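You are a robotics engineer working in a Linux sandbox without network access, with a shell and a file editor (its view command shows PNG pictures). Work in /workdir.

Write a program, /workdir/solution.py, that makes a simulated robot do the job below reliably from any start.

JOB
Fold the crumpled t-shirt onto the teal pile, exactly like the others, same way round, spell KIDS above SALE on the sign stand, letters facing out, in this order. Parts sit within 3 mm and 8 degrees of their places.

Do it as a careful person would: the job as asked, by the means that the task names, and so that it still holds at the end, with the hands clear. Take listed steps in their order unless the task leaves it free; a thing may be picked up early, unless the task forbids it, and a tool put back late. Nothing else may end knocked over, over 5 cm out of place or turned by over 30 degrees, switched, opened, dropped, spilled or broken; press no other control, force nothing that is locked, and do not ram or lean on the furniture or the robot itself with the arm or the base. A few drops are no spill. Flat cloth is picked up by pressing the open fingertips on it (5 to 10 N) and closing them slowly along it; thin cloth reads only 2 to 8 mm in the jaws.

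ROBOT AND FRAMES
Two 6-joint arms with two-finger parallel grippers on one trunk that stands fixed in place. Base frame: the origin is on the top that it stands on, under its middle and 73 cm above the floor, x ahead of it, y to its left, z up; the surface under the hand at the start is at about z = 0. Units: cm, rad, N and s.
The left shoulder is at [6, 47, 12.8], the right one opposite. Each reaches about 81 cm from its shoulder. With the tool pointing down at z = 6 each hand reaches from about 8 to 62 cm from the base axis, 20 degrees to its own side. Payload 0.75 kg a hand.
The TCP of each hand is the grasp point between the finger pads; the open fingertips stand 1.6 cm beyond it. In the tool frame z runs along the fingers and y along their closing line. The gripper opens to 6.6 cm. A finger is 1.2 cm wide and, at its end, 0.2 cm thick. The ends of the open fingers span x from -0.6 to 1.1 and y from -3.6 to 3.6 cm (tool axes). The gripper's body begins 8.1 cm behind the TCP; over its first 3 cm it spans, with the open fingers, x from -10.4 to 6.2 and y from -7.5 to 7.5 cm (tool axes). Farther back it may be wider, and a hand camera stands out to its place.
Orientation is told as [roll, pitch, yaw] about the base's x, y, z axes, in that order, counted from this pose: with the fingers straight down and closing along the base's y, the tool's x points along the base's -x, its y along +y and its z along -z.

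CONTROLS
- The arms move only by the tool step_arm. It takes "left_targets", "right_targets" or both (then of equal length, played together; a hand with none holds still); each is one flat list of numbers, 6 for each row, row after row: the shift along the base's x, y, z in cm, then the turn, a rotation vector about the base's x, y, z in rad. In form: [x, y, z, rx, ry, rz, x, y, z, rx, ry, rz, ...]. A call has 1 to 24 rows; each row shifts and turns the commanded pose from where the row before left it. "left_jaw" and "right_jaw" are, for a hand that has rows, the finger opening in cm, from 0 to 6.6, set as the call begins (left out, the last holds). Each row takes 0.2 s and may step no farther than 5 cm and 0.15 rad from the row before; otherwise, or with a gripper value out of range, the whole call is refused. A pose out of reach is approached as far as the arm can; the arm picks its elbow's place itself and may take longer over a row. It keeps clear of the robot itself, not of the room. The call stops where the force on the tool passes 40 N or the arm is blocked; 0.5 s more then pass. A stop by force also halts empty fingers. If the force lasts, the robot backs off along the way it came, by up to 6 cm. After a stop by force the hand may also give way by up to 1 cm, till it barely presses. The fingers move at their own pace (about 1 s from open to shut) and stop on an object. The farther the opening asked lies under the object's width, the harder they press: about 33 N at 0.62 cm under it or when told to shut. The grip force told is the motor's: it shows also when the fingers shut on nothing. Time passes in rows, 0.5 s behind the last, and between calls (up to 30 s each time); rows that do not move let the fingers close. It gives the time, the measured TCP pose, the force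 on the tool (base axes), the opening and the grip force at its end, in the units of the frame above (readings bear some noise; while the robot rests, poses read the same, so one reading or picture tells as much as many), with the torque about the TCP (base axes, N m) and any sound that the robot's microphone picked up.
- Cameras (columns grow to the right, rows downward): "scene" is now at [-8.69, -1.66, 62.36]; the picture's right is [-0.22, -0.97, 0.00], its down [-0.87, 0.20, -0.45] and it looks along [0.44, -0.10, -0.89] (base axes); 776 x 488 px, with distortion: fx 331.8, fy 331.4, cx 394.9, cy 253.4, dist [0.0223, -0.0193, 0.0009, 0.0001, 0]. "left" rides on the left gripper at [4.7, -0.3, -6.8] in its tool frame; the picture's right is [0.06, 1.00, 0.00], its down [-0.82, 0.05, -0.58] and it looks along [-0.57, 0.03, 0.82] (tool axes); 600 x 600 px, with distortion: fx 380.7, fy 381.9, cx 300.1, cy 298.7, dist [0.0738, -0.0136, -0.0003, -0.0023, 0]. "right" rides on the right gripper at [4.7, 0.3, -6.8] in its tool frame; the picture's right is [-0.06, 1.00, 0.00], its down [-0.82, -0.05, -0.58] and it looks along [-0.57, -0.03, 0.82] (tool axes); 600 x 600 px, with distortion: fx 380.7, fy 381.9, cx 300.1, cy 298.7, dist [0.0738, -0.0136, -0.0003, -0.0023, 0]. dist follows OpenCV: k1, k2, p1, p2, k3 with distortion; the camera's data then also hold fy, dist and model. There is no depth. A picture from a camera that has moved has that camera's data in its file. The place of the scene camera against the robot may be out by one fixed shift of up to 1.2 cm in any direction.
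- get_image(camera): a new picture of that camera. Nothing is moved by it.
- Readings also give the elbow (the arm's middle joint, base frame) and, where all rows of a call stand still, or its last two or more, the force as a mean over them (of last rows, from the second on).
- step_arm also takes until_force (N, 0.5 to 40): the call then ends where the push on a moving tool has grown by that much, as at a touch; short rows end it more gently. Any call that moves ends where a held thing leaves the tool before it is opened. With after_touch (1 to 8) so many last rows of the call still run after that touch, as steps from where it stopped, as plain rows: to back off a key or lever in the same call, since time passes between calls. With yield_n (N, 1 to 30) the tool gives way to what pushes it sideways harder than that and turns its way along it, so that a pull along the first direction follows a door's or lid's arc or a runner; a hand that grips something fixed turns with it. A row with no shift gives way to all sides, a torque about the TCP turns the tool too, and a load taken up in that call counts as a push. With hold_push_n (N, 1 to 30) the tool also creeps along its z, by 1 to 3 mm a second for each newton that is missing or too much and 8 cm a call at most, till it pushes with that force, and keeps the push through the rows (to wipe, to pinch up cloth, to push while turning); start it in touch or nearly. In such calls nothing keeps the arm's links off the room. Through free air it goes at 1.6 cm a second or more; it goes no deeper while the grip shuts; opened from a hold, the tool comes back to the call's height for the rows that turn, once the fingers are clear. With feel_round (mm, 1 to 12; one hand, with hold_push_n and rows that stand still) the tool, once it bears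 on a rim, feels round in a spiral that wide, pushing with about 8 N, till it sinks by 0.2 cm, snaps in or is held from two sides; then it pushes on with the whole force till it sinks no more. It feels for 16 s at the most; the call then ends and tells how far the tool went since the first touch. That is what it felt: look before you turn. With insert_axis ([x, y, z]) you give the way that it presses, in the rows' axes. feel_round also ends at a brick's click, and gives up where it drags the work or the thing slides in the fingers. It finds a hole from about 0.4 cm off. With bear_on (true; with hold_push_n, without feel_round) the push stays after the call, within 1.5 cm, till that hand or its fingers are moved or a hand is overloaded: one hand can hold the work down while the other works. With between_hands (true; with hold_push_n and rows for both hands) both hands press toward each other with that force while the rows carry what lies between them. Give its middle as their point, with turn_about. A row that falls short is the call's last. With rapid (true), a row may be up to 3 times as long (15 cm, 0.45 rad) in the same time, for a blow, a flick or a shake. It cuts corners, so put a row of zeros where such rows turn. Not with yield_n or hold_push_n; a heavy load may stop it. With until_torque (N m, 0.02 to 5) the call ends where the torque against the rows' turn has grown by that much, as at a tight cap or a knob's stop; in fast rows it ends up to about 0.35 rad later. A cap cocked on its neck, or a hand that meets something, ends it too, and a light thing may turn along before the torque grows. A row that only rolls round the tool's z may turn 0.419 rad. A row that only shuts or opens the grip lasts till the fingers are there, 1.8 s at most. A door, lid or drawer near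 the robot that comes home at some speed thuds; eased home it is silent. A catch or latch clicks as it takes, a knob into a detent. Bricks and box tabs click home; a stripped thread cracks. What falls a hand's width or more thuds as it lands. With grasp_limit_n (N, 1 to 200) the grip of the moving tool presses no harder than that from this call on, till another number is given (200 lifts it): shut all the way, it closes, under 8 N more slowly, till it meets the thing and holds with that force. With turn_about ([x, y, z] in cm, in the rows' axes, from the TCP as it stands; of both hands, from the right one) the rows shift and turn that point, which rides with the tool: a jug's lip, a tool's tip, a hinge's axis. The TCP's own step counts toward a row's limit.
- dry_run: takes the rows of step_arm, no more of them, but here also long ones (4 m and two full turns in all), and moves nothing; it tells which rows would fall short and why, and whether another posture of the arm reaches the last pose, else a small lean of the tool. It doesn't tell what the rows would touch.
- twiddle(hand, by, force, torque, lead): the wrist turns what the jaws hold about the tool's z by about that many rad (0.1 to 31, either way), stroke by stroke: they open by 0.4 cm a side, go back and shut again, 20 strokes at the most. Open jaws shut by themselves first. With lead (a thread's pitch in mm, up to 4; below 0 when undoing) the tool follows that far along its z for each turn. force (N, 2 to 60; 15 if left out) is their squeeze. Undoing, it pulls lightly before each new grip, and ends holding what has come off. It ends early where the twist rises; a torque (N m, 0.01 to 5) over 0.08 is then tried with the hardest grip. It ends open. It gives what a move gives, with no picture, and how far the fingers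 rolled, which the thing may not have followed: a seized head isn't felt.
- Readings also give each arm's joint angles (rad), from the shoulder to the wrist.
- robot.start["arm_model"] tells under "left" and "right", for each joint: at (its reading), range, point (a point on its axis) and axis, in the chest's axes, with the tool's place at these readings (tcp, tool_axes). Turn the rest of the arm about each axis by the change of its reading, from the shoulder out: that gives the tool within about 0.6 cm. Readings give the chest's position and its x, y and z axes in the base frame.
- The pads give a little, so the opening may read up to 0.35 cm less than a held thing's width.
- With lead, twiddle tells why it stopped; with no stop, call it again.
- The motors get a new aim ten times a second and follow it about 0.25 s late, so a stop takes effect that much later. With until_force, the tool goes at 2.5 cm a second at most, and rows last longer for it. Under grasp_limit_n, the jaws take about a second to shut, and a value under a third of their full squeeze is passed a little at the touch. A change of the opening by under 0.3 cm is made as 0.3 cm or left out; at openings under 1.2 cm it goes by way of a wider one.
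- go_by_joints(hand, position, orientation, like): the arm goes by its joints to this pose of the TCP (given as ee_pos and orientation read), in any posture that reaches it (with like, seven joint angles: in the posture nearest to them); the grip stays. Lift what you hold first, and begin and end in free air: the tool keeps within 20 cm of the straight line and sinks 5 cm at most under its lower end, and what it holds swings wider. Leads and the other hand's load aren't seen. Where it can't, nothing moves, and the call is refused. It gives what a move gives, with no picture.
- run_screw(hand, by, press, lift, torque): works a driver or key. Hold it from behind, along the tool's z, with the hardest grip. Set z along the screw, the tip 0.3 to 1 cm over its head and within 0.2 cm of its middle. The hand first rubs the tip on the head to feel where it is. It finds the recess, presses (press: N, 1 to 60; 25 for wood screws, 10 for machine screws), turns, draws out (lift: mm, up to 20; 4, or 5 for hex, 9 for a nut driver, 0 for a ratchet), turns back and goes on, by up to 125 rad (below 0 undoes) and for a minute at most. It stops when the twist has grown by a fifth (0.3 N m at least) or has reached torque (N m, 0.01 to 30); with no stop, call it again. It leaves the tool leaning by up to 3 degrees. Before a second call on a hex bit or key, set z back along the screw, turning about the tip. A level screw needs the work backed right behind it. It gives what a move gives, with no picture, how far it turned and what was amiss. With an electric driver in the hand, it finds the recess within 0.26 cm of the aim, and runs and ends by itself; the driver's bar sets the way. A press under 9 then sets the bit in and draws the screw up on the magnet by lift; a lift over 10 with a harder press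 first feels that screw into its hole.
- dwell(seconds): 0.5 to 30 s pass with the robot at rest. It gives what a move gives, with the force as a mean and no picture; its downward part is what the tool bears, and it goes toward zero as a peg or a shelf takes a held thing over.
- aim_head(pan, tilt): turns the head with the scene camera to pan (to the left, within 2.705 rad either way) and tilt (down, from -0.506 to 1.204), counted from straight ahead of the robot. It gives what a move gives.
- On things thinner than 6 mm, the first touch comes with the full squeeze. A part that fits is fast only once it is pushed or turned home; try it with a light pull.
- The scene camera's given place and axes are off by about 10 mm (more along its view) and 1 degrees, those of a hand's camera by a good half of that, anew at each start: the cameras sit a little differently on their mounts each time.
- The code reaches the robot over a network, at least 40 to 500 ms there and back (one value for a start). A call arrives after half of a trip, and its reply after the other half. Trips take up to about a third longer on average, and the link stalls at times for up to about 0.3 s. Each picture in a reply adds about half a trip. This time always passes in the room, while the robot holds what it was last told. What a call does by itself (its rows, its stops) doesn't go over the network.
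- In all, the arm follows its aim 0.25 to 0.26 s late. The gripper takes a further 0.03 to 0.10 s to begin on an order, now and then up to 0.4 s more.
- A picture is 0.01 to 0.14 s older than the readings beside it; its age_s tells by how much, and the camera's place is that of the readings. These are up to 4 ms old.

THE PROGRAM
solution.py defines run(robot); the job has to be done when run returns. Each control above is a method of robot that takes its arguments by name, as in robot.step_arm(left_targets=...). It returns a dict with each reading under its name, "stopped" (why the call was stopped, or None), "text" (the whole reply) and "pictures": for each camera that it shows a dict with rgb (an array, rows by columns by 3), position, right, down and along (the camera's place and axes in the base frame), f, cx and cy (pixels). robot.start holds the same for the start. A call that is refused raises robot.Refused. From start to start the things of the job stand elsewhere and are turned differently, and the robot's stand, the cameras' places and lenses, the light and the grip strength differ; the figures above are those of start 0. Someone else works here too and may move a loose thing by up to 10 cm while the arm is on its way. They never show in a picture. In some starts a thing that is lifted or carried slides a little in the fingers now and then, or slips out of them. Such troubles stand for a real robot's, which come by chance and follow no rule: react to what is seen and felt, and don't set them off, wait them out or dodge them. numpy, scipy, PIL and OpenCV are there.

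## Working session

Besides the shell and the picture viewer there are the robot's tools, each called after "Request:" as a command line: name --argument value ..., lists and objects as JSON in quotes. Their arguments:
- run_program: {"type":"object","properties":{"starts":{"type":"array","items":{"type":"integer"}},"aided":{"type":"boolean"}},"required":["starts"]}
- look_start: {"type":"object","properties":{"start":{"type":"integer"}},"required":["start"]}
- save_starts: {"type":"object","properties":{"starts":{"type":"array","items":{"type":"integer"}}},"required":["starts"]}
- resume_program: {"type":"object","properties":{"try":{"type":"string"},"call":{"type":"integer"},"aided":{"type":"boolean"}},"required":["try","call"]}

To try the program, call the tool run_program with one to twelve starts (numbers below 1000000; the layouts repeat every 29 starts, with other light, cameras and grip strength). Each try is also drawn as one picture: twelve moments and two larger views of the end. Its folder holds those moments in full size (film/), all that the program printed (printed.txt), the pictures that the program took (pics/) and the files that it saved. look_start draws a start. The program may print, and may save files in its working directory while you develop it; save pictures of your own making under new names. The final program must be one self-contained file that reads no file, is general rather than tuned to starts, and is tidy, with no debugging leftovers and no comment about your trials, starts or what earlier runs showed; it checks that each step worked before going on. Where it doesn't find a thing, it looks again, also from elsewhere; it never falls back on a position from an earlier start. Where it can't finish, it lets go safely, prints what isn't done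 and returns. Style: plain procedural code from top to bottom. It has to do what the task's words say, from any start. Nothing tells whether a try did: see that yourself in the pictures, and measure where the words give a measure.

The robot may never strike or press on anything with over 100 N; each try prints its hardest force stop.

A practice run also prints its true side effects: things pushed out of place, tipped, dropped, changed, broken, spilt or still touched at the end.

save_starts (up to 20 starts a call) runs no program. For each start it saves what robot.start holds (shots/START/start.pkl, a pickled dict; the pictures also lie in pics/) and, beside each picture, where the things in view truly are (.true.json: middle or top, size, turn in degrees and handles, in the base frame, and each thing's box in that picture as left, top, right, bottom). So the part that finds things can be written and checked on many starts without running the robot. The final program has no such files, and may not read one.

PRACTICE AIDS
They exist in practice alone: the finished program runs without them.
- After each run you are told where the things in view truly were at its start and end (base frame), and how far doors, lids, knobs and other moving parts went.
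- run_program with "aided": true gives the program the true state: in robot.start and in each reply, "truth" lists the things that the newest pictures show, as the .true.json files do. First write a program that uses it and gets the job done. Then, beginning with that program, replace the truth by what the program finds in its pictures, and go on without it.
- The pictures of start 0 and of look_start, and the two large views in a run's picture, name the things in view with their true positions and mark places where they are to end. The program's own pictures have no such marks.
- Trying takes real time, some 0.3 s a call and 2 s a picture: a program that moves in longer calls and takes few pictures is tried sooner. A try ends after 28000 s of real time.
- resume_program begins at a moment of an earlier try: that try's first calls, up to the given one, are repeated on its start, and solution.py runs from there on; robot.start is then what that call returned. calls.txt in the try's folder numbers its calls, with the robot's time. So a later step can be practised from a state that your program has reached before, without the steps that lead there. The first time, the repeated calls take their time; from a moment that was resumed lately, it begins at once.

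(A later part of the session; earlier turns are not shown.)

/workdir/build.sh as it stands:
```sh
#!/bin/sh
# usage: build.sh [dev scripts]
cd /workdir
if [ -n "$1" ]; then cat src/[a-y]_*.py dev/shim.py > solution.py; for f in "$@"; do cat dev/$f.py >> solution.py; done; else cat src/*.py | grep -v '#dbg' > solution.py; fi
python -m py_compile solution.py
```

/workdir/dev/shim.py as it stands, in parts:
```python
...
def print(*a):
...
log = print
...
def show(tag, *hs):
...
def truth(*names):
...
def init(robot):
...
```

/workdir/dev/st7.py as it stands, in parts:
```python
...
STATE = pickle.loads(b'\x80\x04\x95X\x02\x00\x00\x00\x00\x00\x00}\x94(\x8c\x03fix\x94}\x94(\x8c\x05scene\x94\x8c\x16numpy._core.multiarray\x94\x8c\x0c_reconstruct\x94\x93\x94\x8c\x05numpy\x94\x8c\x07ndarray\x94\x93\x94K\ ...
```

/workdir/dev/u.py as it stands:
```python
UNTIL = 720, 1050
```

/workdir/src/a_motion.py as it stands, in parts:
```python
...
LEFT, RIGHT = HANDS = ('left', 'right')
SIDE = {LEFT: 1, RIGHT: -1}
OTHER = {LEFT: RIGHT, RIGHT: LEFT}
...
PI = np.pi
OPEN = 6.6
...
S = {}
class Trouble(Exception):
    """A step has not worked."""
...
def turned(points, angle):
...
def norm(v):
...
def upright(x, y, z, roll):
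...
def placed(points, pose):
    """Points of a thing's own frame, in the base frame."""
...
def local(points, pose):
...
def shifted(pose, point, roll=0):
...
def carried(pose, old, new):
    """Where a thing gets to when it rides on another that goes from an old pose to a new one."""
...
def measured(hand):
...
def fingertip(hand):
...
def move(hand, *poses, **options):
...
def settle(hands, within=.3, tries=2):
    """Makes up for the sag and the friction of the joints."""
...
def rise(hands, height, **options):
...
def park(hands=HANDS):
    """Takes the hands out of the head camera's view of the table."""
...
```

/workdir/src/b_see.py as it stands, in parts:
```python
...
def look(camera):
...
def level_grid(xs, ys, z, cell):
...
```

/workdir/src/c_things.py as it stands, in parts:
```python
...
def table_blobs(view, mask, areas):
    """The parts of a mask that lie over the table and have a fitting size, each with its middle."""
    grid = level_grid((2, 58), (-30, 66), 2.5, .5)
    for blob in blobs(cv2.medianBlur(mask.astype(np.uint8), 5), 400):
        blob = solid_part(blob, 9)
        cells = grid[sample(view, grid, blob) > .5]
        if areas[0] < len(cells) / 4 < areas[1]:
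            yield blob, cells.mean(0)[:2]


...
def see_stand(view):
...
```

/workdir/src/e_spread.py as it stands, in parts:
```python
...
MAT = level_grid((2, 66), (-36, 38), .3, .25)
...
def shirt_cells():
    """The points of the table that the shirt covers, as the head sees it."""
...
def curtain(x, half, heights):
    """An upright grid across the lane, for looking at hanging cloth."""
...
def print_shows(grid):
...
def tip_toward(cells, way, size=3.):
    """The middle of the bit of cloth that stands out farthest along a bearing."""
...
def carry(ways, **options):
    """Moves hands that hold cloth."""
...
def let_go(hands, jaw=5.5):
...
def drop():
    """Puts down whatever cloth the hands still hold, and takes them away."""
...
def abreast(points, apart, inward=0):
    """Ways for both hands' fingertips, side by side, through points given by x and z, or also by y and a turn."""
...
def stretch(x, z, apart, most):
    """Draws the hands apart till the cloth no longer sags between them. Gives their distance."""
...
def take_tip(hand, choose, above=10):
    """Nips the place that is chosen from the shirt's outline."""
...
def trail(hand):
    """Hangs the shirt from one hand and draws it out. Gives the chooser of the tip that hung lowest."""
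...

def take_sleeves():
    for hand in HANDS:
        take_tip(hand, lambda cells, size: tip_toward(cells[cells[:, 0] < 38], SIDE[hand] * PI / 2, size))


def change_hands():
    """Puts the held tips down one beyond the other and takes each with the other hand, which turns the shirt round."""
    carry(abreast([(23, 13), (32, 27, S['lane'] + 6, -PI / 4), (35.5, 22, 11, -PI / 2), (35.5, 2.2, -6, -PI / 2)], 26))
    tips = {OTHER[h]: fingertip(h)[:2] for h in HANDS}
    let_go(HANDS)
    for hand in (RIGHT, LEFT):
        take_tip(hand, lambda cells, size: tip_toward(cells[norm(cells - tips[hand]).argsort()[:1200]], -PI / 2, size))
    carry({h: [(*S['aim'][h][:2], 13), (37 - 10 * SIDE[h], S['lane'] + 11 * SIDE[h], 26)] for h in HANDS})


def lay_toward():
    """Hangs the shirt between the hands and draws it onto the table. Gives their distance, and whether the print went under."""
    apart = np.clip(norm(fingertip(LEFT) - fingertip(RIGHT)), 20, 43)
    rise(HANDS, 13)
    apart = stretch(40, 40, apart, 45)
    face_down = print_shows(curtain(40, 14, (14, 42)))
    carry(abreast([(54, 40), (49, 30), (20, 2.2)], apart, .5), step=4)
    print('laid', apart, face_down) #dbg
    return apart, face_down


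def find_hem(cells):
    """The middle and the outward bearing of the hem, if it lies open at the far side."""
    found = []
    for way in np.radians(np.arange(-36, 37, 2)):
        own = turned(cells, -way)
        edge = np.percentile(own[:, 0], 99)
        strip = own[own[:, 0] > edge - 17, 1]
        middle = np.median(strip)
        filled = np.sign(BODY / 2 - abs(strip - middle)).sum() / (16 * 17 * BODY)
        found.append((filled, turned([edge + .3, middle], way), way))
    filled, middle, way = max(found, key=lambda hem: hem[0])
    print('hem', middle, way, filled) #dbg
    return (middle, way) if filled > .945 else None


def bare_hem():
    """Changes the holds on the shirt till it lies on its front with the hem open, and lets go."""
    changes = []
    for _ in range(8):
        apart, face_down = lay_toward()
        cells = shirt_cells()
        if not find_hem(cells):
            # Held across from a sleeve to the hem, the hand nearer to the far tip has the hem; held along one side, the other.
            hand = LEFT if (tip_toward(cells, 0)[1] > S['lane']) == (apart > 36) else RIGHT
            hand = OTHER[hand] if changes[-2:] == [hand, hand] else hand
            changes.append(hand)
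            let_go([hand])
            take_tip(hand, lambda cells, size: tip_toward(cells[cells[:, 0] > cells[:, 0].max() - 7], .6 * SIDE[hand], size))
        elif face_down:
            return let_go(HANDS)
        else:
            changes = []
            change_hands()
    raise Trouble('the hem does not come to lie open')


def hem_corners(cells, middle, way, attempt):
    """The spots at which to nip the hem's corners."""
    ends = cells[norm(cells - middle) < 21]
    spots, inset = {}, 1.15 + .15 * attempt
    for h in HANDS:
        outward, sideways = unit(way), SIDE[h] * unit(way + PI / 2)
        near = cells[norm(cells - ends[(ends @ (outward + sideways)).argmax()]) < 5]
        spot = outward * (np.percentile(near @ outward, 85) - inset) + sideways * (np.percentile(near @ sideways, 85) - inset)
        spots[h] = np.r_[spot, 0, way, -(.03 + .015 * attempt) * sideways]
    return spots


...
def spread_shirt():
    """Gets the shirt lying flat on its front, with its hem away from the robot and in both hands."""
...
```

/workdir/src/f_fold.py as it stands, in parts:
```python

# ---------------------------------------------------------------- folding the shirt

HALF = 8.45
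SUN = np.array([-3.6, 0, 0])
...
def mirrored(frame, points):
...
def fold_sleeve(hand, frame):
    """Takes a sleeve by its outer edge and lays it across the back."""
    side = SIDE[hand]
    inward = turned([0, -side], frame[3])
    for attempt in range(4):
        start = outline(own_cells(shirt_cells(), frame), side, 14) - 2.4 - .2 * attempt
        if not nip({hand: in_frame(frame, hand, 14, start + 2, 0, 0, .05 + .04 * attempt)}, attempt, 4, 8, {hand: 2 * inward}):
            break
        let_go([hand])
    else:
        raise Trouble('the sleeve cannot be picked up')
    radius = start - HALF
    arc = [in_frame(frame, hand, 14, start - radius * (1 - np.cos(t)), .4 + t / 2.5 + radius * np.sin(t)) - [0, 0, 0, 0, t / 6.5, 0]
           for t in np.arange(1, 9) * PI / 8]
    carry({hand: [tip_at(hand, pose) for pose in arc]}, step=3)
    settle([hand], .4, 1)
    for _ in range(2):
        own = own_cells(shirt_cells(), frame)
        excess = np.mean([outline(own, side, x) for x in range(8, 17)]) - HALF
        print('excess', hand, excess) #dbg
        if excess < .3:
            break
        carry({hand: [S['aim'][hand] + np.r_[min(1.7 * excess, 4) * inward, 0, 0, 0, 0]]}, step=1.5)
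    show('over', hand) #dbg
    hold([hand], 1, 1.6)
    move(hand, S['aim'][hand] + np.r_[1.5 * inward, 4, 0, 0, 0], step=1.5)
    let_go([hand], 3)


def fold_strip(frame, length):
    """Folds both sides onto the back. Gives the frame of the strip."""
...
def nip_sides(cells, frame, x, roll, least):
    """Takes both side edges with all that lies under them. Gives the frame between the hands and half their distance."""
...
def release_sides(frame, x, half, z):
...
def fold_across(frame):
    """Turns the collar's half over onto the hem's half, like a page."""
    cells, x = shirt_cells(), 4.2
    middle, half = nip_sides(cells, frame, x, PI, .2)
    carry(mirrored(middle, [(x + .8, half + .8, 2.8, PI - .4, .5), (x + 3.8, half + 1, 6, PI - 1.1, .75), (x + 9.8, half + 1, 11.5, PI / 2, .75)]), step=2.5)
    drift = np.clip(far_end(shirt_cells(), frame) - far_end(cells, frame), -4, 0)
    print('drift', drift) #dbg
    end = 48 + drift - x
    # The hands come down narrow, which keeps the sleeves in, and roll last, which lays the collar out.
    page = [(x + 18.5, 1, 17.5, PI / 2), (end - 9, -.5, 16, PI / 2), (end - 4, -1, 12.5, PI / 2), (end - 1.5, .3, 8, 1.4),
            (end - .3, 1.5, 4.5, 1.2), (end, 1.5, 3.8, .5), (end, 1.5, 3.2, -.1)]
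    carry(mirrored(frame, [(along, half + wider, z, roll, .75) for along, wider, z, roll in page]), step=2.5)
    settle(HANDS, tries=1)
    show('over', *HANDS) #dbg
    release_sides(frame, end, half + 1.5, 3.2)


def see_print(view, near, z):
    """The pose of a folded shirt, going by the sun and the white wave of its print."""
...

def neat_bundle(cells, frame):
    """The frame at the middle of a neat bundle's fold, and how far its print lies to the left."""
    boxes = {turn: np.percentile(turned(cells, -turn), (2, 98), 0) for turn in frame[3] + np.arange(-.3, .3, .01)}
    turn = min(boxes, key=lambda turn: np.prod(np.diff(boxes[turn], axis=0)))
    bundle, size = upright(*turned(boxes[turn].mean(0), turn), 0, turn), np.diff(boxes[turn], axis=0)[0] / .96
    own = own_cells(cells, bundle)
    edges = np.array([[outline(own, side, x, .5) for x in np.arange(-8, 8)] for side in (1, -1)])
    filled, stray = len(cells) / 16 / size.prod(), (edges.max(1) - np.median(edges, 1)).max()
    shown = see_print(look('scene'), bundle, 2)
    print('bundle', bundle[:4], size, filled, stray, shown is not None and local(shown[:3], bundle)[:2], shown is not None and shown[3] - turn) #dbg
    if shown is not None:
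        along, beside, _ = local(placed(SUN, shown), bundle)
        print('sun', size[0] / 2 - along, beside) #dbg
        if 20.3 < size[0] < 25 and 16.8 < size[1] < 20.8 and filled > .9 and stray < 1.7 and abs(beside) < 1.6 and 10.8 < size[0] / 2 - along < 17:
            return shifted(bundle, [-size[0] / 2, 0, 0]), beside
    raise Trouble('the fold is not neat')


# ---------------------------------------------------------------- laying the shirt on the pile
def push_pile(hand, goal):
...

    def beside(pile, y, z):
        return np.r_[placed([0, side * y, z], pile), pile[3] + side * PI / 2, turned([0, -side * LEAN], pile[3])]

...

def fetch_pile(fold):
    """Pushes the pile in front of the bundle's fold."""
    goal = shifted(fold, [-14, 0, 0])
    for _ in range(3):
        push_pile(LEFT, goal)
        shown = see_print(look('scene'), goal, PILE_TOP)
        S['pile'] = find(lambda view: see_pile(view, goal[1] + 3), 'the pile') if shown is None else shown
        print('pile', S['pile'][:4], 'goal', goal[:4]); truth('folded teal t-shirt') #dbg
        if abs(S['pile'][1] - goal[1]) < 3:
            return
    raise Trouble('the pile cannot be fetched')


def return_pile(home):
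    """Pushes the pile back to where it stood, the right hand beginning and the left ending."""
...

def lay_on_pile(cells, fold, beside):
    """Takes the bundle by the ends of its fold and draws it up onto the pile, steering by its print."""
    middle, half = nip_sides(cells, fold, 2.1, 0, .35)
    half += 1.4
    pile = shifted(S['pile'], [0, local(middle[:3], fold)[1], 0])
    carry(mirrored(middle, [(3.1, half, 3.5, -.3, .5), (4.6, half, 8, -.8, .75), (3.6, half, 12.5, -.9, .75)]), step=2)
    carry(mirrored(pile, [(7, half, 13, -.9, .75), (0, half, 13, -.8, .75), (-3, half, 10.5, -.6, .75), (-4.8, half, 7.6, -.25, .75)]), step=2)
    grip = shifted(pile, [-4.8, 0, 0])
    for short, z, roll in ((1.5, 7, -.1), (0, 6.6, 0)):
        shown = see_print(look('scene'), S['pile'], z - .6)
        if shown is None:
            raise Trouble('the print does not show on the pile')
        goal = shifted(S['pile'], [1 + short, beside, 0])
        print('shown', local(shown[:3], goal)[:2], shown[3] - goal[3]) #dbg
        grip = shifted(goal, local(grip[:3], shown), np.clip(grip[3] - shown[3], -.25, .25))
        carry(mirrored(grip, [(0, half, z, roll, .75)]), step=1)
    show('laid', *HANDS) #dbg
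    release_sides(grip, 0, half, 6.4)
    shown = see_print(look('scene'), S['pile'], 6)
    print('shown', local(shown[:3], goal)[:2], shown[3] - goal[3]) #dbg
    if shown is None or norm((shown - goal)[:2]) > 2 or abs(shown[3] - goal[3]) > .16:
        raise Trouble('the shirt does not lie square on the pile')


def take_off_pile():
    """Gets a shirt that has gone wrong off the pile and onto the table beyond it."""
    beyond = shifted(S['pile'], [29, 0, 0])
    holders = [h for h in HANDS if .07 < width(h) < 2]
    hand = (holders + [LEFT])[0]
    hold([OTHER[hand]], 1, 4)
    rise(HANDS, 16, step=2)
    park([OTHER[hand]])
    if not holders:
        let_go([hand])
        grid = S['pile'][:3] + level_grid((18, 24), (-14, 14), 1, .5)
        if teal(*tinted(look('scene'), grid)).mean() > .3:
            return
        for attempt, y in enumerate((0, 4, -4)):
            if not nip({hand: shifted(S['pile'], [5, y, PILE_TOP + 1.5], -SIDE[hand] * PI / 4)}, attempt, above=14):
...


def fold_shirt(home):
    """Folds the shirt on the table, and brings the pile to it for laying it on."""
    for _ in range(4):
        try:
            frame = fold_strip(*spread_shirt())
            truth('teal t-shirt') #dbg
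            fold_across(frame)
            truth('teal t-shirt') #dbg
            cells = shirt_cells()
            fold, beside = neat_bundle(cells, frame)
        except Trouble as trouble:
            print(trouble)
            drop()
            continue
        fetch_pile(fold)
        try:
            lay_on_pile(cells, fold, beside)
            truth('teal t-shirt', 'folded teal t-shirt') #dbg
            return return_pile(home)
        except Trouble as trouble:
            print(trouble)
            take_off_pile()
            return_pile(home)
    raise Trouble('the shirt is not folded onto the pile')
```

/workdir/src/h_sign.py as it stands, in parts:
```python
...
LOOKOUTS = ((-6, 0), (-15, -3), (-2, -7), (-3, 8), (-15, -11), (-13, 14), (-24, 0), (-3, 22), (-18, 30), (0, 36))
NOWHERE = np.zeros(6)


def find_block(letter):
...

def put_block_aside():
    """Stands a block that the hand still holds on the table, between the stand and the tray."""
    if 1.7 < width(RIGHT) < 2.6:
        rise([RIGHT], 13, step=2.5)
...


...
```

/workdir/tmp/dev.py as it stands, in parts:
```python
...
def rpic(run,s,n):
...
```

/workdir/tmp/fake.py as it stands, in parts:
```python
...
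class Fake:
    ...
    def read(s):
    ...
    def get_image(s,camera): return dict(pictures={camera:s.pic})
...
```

View /workdir/tmp/m.png

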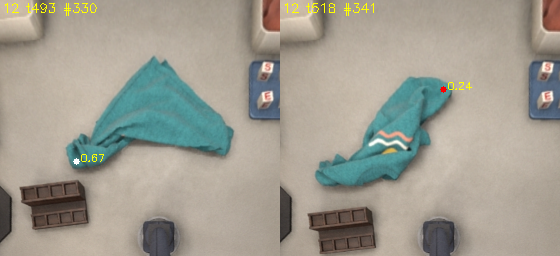

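```bash
cd /workdir && python - <<'EOF'
def sub(p, a, b, new):
    s=open(p).read(); i=s.index(a); j=s.index(b, i) if b else len(s)
    open(p,'w').write(s[:i]+new+s[j:])
def rep(p, a, b):
    s=open(p).read(); assert s.count(a)==1, (a, s.count(a)); open(p,'w').write(s.replace(a,b))
E='src/e_spread.py'; F='src/f_fold.py'
sub(E,'def take_sleeves','def find_hem','''def take_sleeves():
    """From a shirt that lies nearly flat: takes both sleeves. Gives whether it lay on its front."""
    face_down = not print_shows(MAT)
    for hand in HANDS:
        take_tip(hand, lambda cells, size: tip_toward(cells[cells[:, 0] < 38], SIDE[hand] * PI / 2, size))
    return face_down


def change_hands():
    """Passes the left hand's sleeve to the right hand, which turns the shirt round."""
    let_go([RIGHT])
    carry({LEFT: [(*S['aim'][LEFT][:2], 14), (45, S['lane'] + 4, 42), (23, S['lane'], 2.5)]})
    let_go([LEFT])
    take_tip(RIGHT, lambda cells, size: tip_toward(cells, PI, size))
    take_tip(LEFT, trail(RIGHT))


def lay_toward():
    """Hangs the shirt between the hands and draws it onto the table. Gives their distance, and whether the print went under."""
    apart = np.clip(norm(fingertip(LEFT) - fingertip(RIGHT)), 20, 43)
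    rise(HANDS, 13)
    apart = stretch(40, 40, apart, 45)
    face_down = print_shows(curtain(40, 14, (14, 42)))
    carry(abreast([(60, 38)], apart, .5), step=4)
    carry(abreast([(19.5, 2.2)], apart, .5), step=4)
    print('laid', apart, face_down) #dbg
    return apart, face_down


''')
sub(E,'def bare_hem','def hem_corners','''def bare_hem(lay_on_front):
    """Changes the holds on the shirt till it lies on its front with the hem open, and lets go."""
    changes = []
    for _ in range(10):
        apart, face_down = lay_toward()
        cells = shirt_cells()
        if find_hem(cells):
            if face_down or lay_on_front:
                return let_go(HANDS)
            changes = []
            change_hands()
        elif len(changes) < 3:
            # Held across from a sleeve to the hem, the hand nearer to the far tip has the hem; held along one side, the other.
            hand = LEFT if (tip_toward(cells, 0)[1] > S['lane']) == (apart > 36) else RIGHT
            hand = OTHER[hand] if changes[-2:] == [hand, hand] else hand
            changes.append(hand)
            let_go([hand])
            take_tip(hand, lambda cells, size: tip_toward(cells[cells[:, 0] > cells[:, 0].max() - 7], .6 * SIDE[hand], size))
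        else:
            break
        lay_on_front = False
    raise Trouble('the hem does not come to lie open')


''')
rep(E,'''    for _ in range(8):
        try:
            take()
            bare_hem()
''','''    for _ in range(12):
        try:
            bare_hem(take())
''')
rep(F,'.4 + t / 2.5 + radius * np.sin(t))','.4 + t * .95 + radius * np.sin(t))')
rep(F,"cells, x = shirt_cells(), 4.2","cells, x = shirt_cells(), 4.8")
sub(F,'def neat_bundle','    boxes =','''def neat_bundle(cells, frame):
    """The frame at the middle of a neat bundle's fold, and the pose of its print in the bundle's own frame."""
''')
sub(F,"        along, beside, _ = local(placed(SUN","\n\n# ------",'''        along, beside, _ = local(placed(SUN, shown), bundle)
        print('sun', size[0] / 2 - along, beside) #dbg
        if 20.3 < size[0] < 25 and 16.8 < size[1] < 20.8 and filled > .9 and stray < 1.7 and abs(beside) < 1.6 and 10.8 < size[0] / 2 - along < 17:
            # The bundle's height makes it seem to reach farther from the camera than it does.
            return shifted(bundle, [-size[0] / 2, 0, 0]), carried(shown, shifted(bundle, [-1.1, .3, 0]), NOWHERE)
    raise Trouble('the fold is not neat')
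''')
sub(F,"    def beside(pile, y, z):","def fetch_pile",'''    def beside(pile, y, z=3.1):
        return np.r_[placed([0, side * y, z], pile), pile[3] + side * PI / 2, turned([0, -side * .05], pile[3])]

    rise([hand], 18)
    move(hand, beside(track[0], 13.5, 18), jaw=OPEN)
    move(hand, beside(track[0], 13.5), step=2.5)
    settle([hand], .2)
    # The table ends close to the pile's left, so the fingers come down on it only when the pile is under way.
    move(hand, beside(track[0], 9.5), step=1.5)
    show('leg', hand) #dbg
    move(hand, *[beside(pile, 10) for pile in track[1:]], step=4.9, hold_push_n=2)
    show('leg', hand) #dbg
    move(hand, measured(hand) + [0, 3 * side, 1.5, 0, 0, 0], measured(hand) + [0, 4 * side, 13, 0, 0, 0], step=2.5)
    park([hand])


''')
rep(F,'''    move(hand, measured(hand) + [0, 3 * side, 1.5, 0, 0, 0], measured(hand) + [0, 4 * side, 13, 0, 0, 0], step=2.5)''','''    S['aim'][hand] = end = measured(hand)
    move(hand, end + [0, 3 * side, 1.5, 0, 0, 0], end + [0, 4 * side, 13, 0, 0, 0], step=2.5)''')
sub(F,'def lay_on_pile','def take_off_pile','''def print_on_pile(own, z, within):
    """The pose of the print on top of the pile, and the pose that it should have."""
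    shown, goal = see_print(look('scene'), S['pile'], z), carried(own, NOWHERE, S['pile'])
    print('shown', shown is not None and local(shown[:3], goal)[:2], shown is not None and shown[3] - goal[3]) #dbg
    if shown is None or norm((shown - goal)[:2]) > within or abs(shown[3] - goal[3]) > within / 12:
        raise Trouble('the shirt does not lie square on the pile')
    return shown, goal


def lay_on_pile(cells, fold, own):
    """Takes the bundle by the ends of its fold and draws it up onto the pile, steering by its print."""
    middle, half = nip_sides(cells, fold, 2.1, 0, .35)
    half += 1.4
    pile = shifted(S['pile'], [0, local(middle[:3], fold)[1], 0])
    carry(mirrored(middle, [(3.1, half, 3.5, -.3, .5), (4.6, half, 8, -.8, .75), (3.6, half, 12.5, -.9, .75)]), step=2)
    carry(mirrored(pile, [(7, half, 13, -.9, .75), (0, half, 13, -.8, .75), (-3, half, 10.5, -.6, .75), (-4.3, half, 7.6, -.25, .75)]), step=2)
    grip = shifted(pile, [-4.3, 0, 0])
    for short, z, roll in ((1.5, 7, -.1), (0, 6.6, 0)):
        shown, goal = print_on_pile(own, z - .6, 9)
        grip = shifted(goal, local(grip[:3], shown) + [short, 0, 0], np.clip(grip[3] - shown[3], -.25, .25))
        carry(mirrored(grip, [(0, half, z, roll, .75)]), step=1)
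    show('laid', *HANDS) #dbg
    release_sides(grip, 0, half, 6.4)
    print_on_pile(own, 6, 1.7)


''')
sub(F,'def fold_shirt',None,'''def fold_shirt(home):
    """Folds the shirt on the table, and brings the pile to it for laying it on."""
    for _ in range(6):
        try:
            frame = fold_strip(*spread_shirt())
            fold_across(frame)
            truth('teal t-shirt') #dbg
            cells = shirt_cells()
            fold, own = neat_bundle(cells, frame)
        except Trouble as trouble:
            print(trouble)
            drop()
            continue
        fetch_pile(fold)
        try:
            lay_on_pile(cells, fold, own)
            truth('teal t-shirt', 'folded teal t-shirt') #dbg
            return_pile(home)
            print_on_pile(own, 6, 3.3)
            return
        except Trouble as trouble:
            print(trouble)
            if S['pile'][1] > 16:
                fetch_pile(fold)
            take_off_pile()
            return_pile(home)
    raise Trouble('the shirt is not folded onto the pile')
''')
rep('src/h_sign.py',"NOWHERE = np.zeros(6)\n","")
rep('src/a_motion.py',"S = {}\n","NOWHERE = np.zeros(6)\nS = {}\n")
rep('src/c_things.py',"level_grid((2, 58), (-30, 66), 2.5, .5)","level_grid((-6, 58), (-30, 66), 2.5, .5)")
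for p in ('src/z_run.py','dev/z.py'):
    rep(p,"        drop()\n","        put_block_aside()\n        drop()\n") if p.startswith('src') else None
EOF
ls -la dev/z.py; ./build.sh z u; ls tmp/*.py | tr '\n' ' '; grep -l see_stand tmp/*.py
```

```text
lrwxrwxrwx 1 agent agent 15 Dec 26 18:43 dev/z.py -> ../src/z_run.py
tmp/a1.py tmp/b1.py tmp/b2.py tmp/b3.py tmp/b4.py tmp/b5.py tmp/c1.py tmp/cl.py tmp/common.py tmp/dev.py tmp/dry.py tmp/fake.py tmp/fit0.py tmp/fit1.py tmp/h1.py tmp/h2.py tmp/h3.py tmp/mont.py tmp/n1.py tmp/n2.py tmp/nips.py tmp/pt.py tmp/raw.py tmp/s1.py tmp/show.py tmp/stack.py tmp/t.py tmp/t10.py tmp/t11.py tmp/t12.py tmp/t2.py tmp/t3.py tmp/t4.py tmp/t5.py tmp/t6.py tmp/top.py tmp/tops.py tmp/tops2.py tmp/topz.py tmp/s1.py
tmp/t12.py
```

```bash
cd /workdir && cat tmp/s1.py | head -30; cat > dev/d3.py <<'EOF'

def where(tag):
    T = S['robot'].get_image(camera='scene').get('truth') or []
    log(tag, [(t['name'][:3], np.round(np.mean(t['corners'], 0)[:2] if 'corners' in t else t['centre'][:2], 1).tolist(), t.get('top_z', t.get('yaw'))) for t in T if 'teal' in t['name']])

_push = push_pile
def push_pile(hand, goal):
    _push(hand, goal)
    where('pushed')
def truth(*a): pass

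def run(robot):
    init(robot)
    S.update(STATE)
    S['pile'] = upright(27.25, -1.6, 0, -.07)
    where('begin')
    try:
        take_off_pile()
        where('off')
        return_pile(upright(33.44, 42.74, 0, -.02))
        fetch_pile(upright(39.8, -3.9, 0, .02))
    except Trouble as t:
        print(t)
EOF
./build.sh st7 d3
```

```text
from dev import *
import os
for d in sorted(glob.glob('/workdir/runs/053_*')+glob.glob('/workdir/runs/056_*')+glob.glob('/workdir/runs/029_*')):
    if not os.path.exists(d+'/S.pkl'): continue
    run,s=d.split('/')[-1].split('_start')
    ns=[int(f.split('/')[-1][:3]) for f in sorted(glob.glob(d+'/pics/???_scene.png'))]
    left=[int(f.split('/')[-1][:3]) for f in sorted(glob.glob(d+'/pics/*left.png'))]
    pick=[[n for n in ns if n>14][0]]+[n for n in ns if n>left[-1]][:1]
    out=''
    for n in pick:
        p=see_stand(rpic(run,s,n)); out+=f" | {n} {S['match']:.2f} {p if p is None else p[[0,1,3]]}"
    print(run,s,out)
```

Request:
resume_program --try "062_start7" --call 256 --aided true

```text
start 7: the program ran to its end; ended at 477 s after 52 calls; force stops 0; side effects: sale tee pile was pushed out of place; picture: runs/066_start7/film.png
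truly, at the start (base frame, cm): teal t-shirt middle [30.2, -8.1, 3.0], its own corners (two of the hem, then the upper outer ends) [[31.0, -15.2, 0.2], [30.4, -9.7, 0.1], [40.4, -4.5, 0.1], [22.7, -14.1, 0.1]], the middle of its top edge [32.9, 0.6, 0.4], 20% lying open; sign stand middle [31.8, 18.2, 2.7], turned -34.0 degrees; letter block middle [37.7, -41.7, 2.0], turned 80.0 degrees; letter block middle [33.1, -45.6, 2.0], turned -87.0 degrees; letter block middle [39.9, -50.8, 2.0], turned -99.0 degrees; letter block middle [33.1, -35.2, 2.0], turned -83.0 degrees; letter block middle [25.7, -50.7, 1.5], turned -174.0 degrees; letter block middle [39.9, -45.6, 2.0], turned -83.0 degrees; letter block middle [33.1, -40.4, 2.0], turned -99.0 degrees; letter block middle [39.9, -35.2, 2.0], turned -99.0 degrees; folded teal t-shirt middle [32.3, 42.5, 3.1], turned -89.0 degrees; folded teal t-shirt middle [32.5, 42.1, 1.0], turned -90.0 degrees; sorting tub middle [60.3, 36.1, 3.0], turned -95.0 degrees; letter tray middle [36.5, -43.0, 0.6], turned -90.0 degrees; orange shorts middle [56.7, -47.9, 3.6], its own corners (two of the hem, then the upper outer ends) [[61.5, -51.9, 0.5], [59.5, -40.9, 0.5], [61.8, -39.2, 3.0], [65.8, -52.2, 0.9]], the middle of its top edge [57.5, -39.4, 4.9], 19% lying open
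truly, at the end (base frame, cm): teal t-shirt middle [49.9, -4.8, 2.2], its own corners (two of the hem, then the upper outer ends) [[38.9, 6.7, 0.9], [34.5, -11.1, 0.2], [53.2, -13.8, 1.3], [49.6, -0.7, 0.6]], the middle of its top edge [62.9, -7.7, 0.4], 31% lying open; sign stand middle [9.1, 26.5, 2.7], turned -93.0 degrees; letter block middle [37.7, -41.7, 2.0], turned 80.0 degrees; letter block middle [33.1, -45.6, 2.0], turned -87.0 degrees; letter block middle [39.9, -50.8, 2.0], turned -99.0 degrees; letter block middle [33.1, -35.2, 2.0], turned -83.0 degrees; letter block middle [25.7, -50.7, 1.5], turned -174.0 degrees; letter block middle [39.9, -45.6, 2.0], turned -83.0 degrees; letter block middle [33.1, -40.4, 2.0], turned -99.0 degrees; letter block middle [39.9, -35.2, 2.0], turned -99.0 degrees; letter tray middle [36.5, -43.0, 0.6], turned -90.0 degrees; orange shorts middle [56.7, -47.9, 3.6], its own corners (two of the hem, then the upper outer ends) [[61.5, -51.9, 0.5], [59.5, -40.9, 0.5], [61.8, -39.2, 3.0], [65.8, -52.2, 0.9]], the middle of its top edge [57.5, -39.4, 4.9], 19% lying open
```

```bash
cd /workdir; cat runs/066_start7/log.txt | cut -c1-200; cd tmp; cat > n3.py <<'EOF'
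from dev import *
v=rpic('062','12',341); S.update(pickle.load(open('/workdir/runs/062_start12/S.pkl','rb'))); S['set']=0
p=see_stand(v); print(p,S['match'])
EOF
python n3.py
```

```text
[394] begin [('tea', [25.9, -1.7], 8.5)]
[408] down left [32.35, -2.0, 7.64, -0.85, 0.01, 0.01] w 5.46 F [-1.2, 1.3, 1.6] aim [32.24, -1.95, 9.1]
[411] nip left [32.32, -2.08, 6.52, -0.85, 0.01, 0.0] w 0.18 F [-0.8, 2.4, 4.7] aim [32.32, -2.08, 6.02]
[424] off [('tea', [47.9, -5.1], 7.9)]
[433] leg right [26.41, -11.3, 2.77, -1.66, 0.0, 0.02] w 6.6 F [-1.8, -4.1, 1.4] aim [26.44, -11.07, 3.1]
[436] leg right [29.64, 13.71, 1.77, -1.74, 0.12, 0.32] w 6.6 F [-2.6, -7.0, 0.4] aim [29.62, 13.99, 3.1]
[442] pushed [('tea', [46.7, -4.5], 7.7), ('fol', [32.6, 23.9], -108.0), ('fol', [32.0, 22.9], -99.0)]
[442] pile [32.71, 23.69, 0.0, -0.15] home [33.44, 42.74, 0.0, -0.02]
[452] leg left [31.89, 14.19, 2.25, -1.65, -0.02, 0.06] w 6.6 F [3.2, -5.7, -1.0] aim [32.0, 14.22, 3.1]
[455] leg left [33.22, 31.77, 2.03, -1.59, -0.03, 0.05] w 6.6 F [3.9, -3.4, 0.4] aim [33.24, 32.04, 3.1]
[460] pushed [('tea', [46.7, -4.5], 7.7), ('fol', [33.0, 43.0], -99.0), ('fol', [32.9, 41.8], -93.0)]
[460] pile [33.79, 42.17, 0.0, -0.1] home [33.44, 42.74, 0.0, -0.02]
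[468] leg left [34.04, 51.89, 2.5, 1.52, -0.05, -0.04] w 6.6 F [3.8, 1.0, -1.5] aim [34.25, 51.66, 3.1]
[471] leg left [25.41, 6.39, 2.32, 1.59, -0.03, -0.02] w 6.6 F [-1.9, 3.7, -0.4] aim [25.6, 5.82, 3.1]
[476] pushed [('tea', [48.5, -4.9], 7.7)]
[476] pile [23.26, -3.97, 0.0, -0.14] goal [25.8, -4.18, 0.0, 0.02]
[ 1.64 23.24  0.    1.69  0.    0.  ] 0.9524567442339964
```

View /workdir/runs/066_start7/film.png

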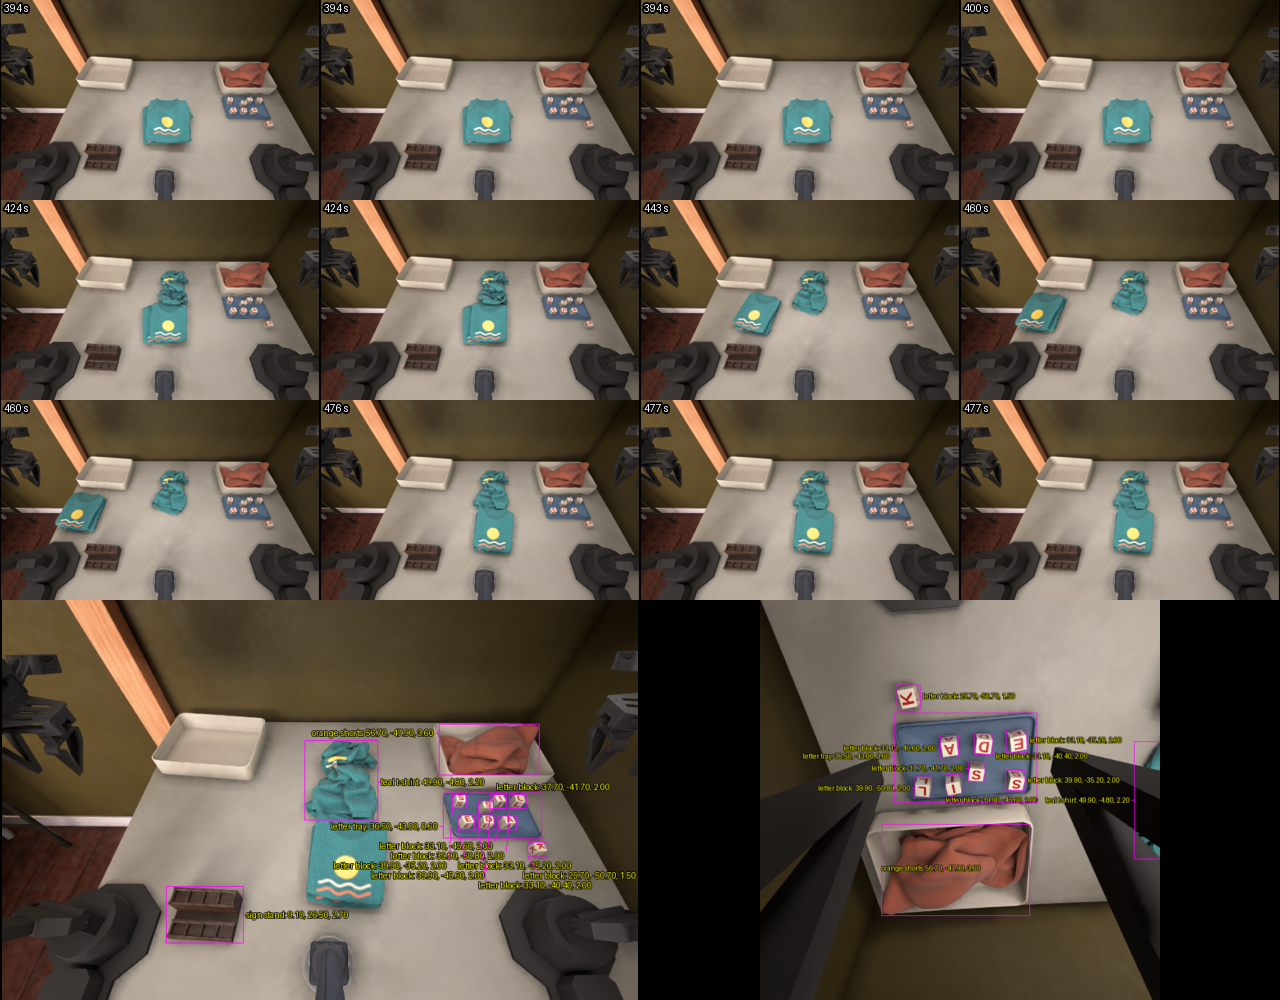

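```bash
cd /workdir; echo "UNTIL = 600, 0" > dev/u.py; ./build.sh z u; python -m pyflakes solution.py 2>/dev/null | head
```

```text
(no output)
```

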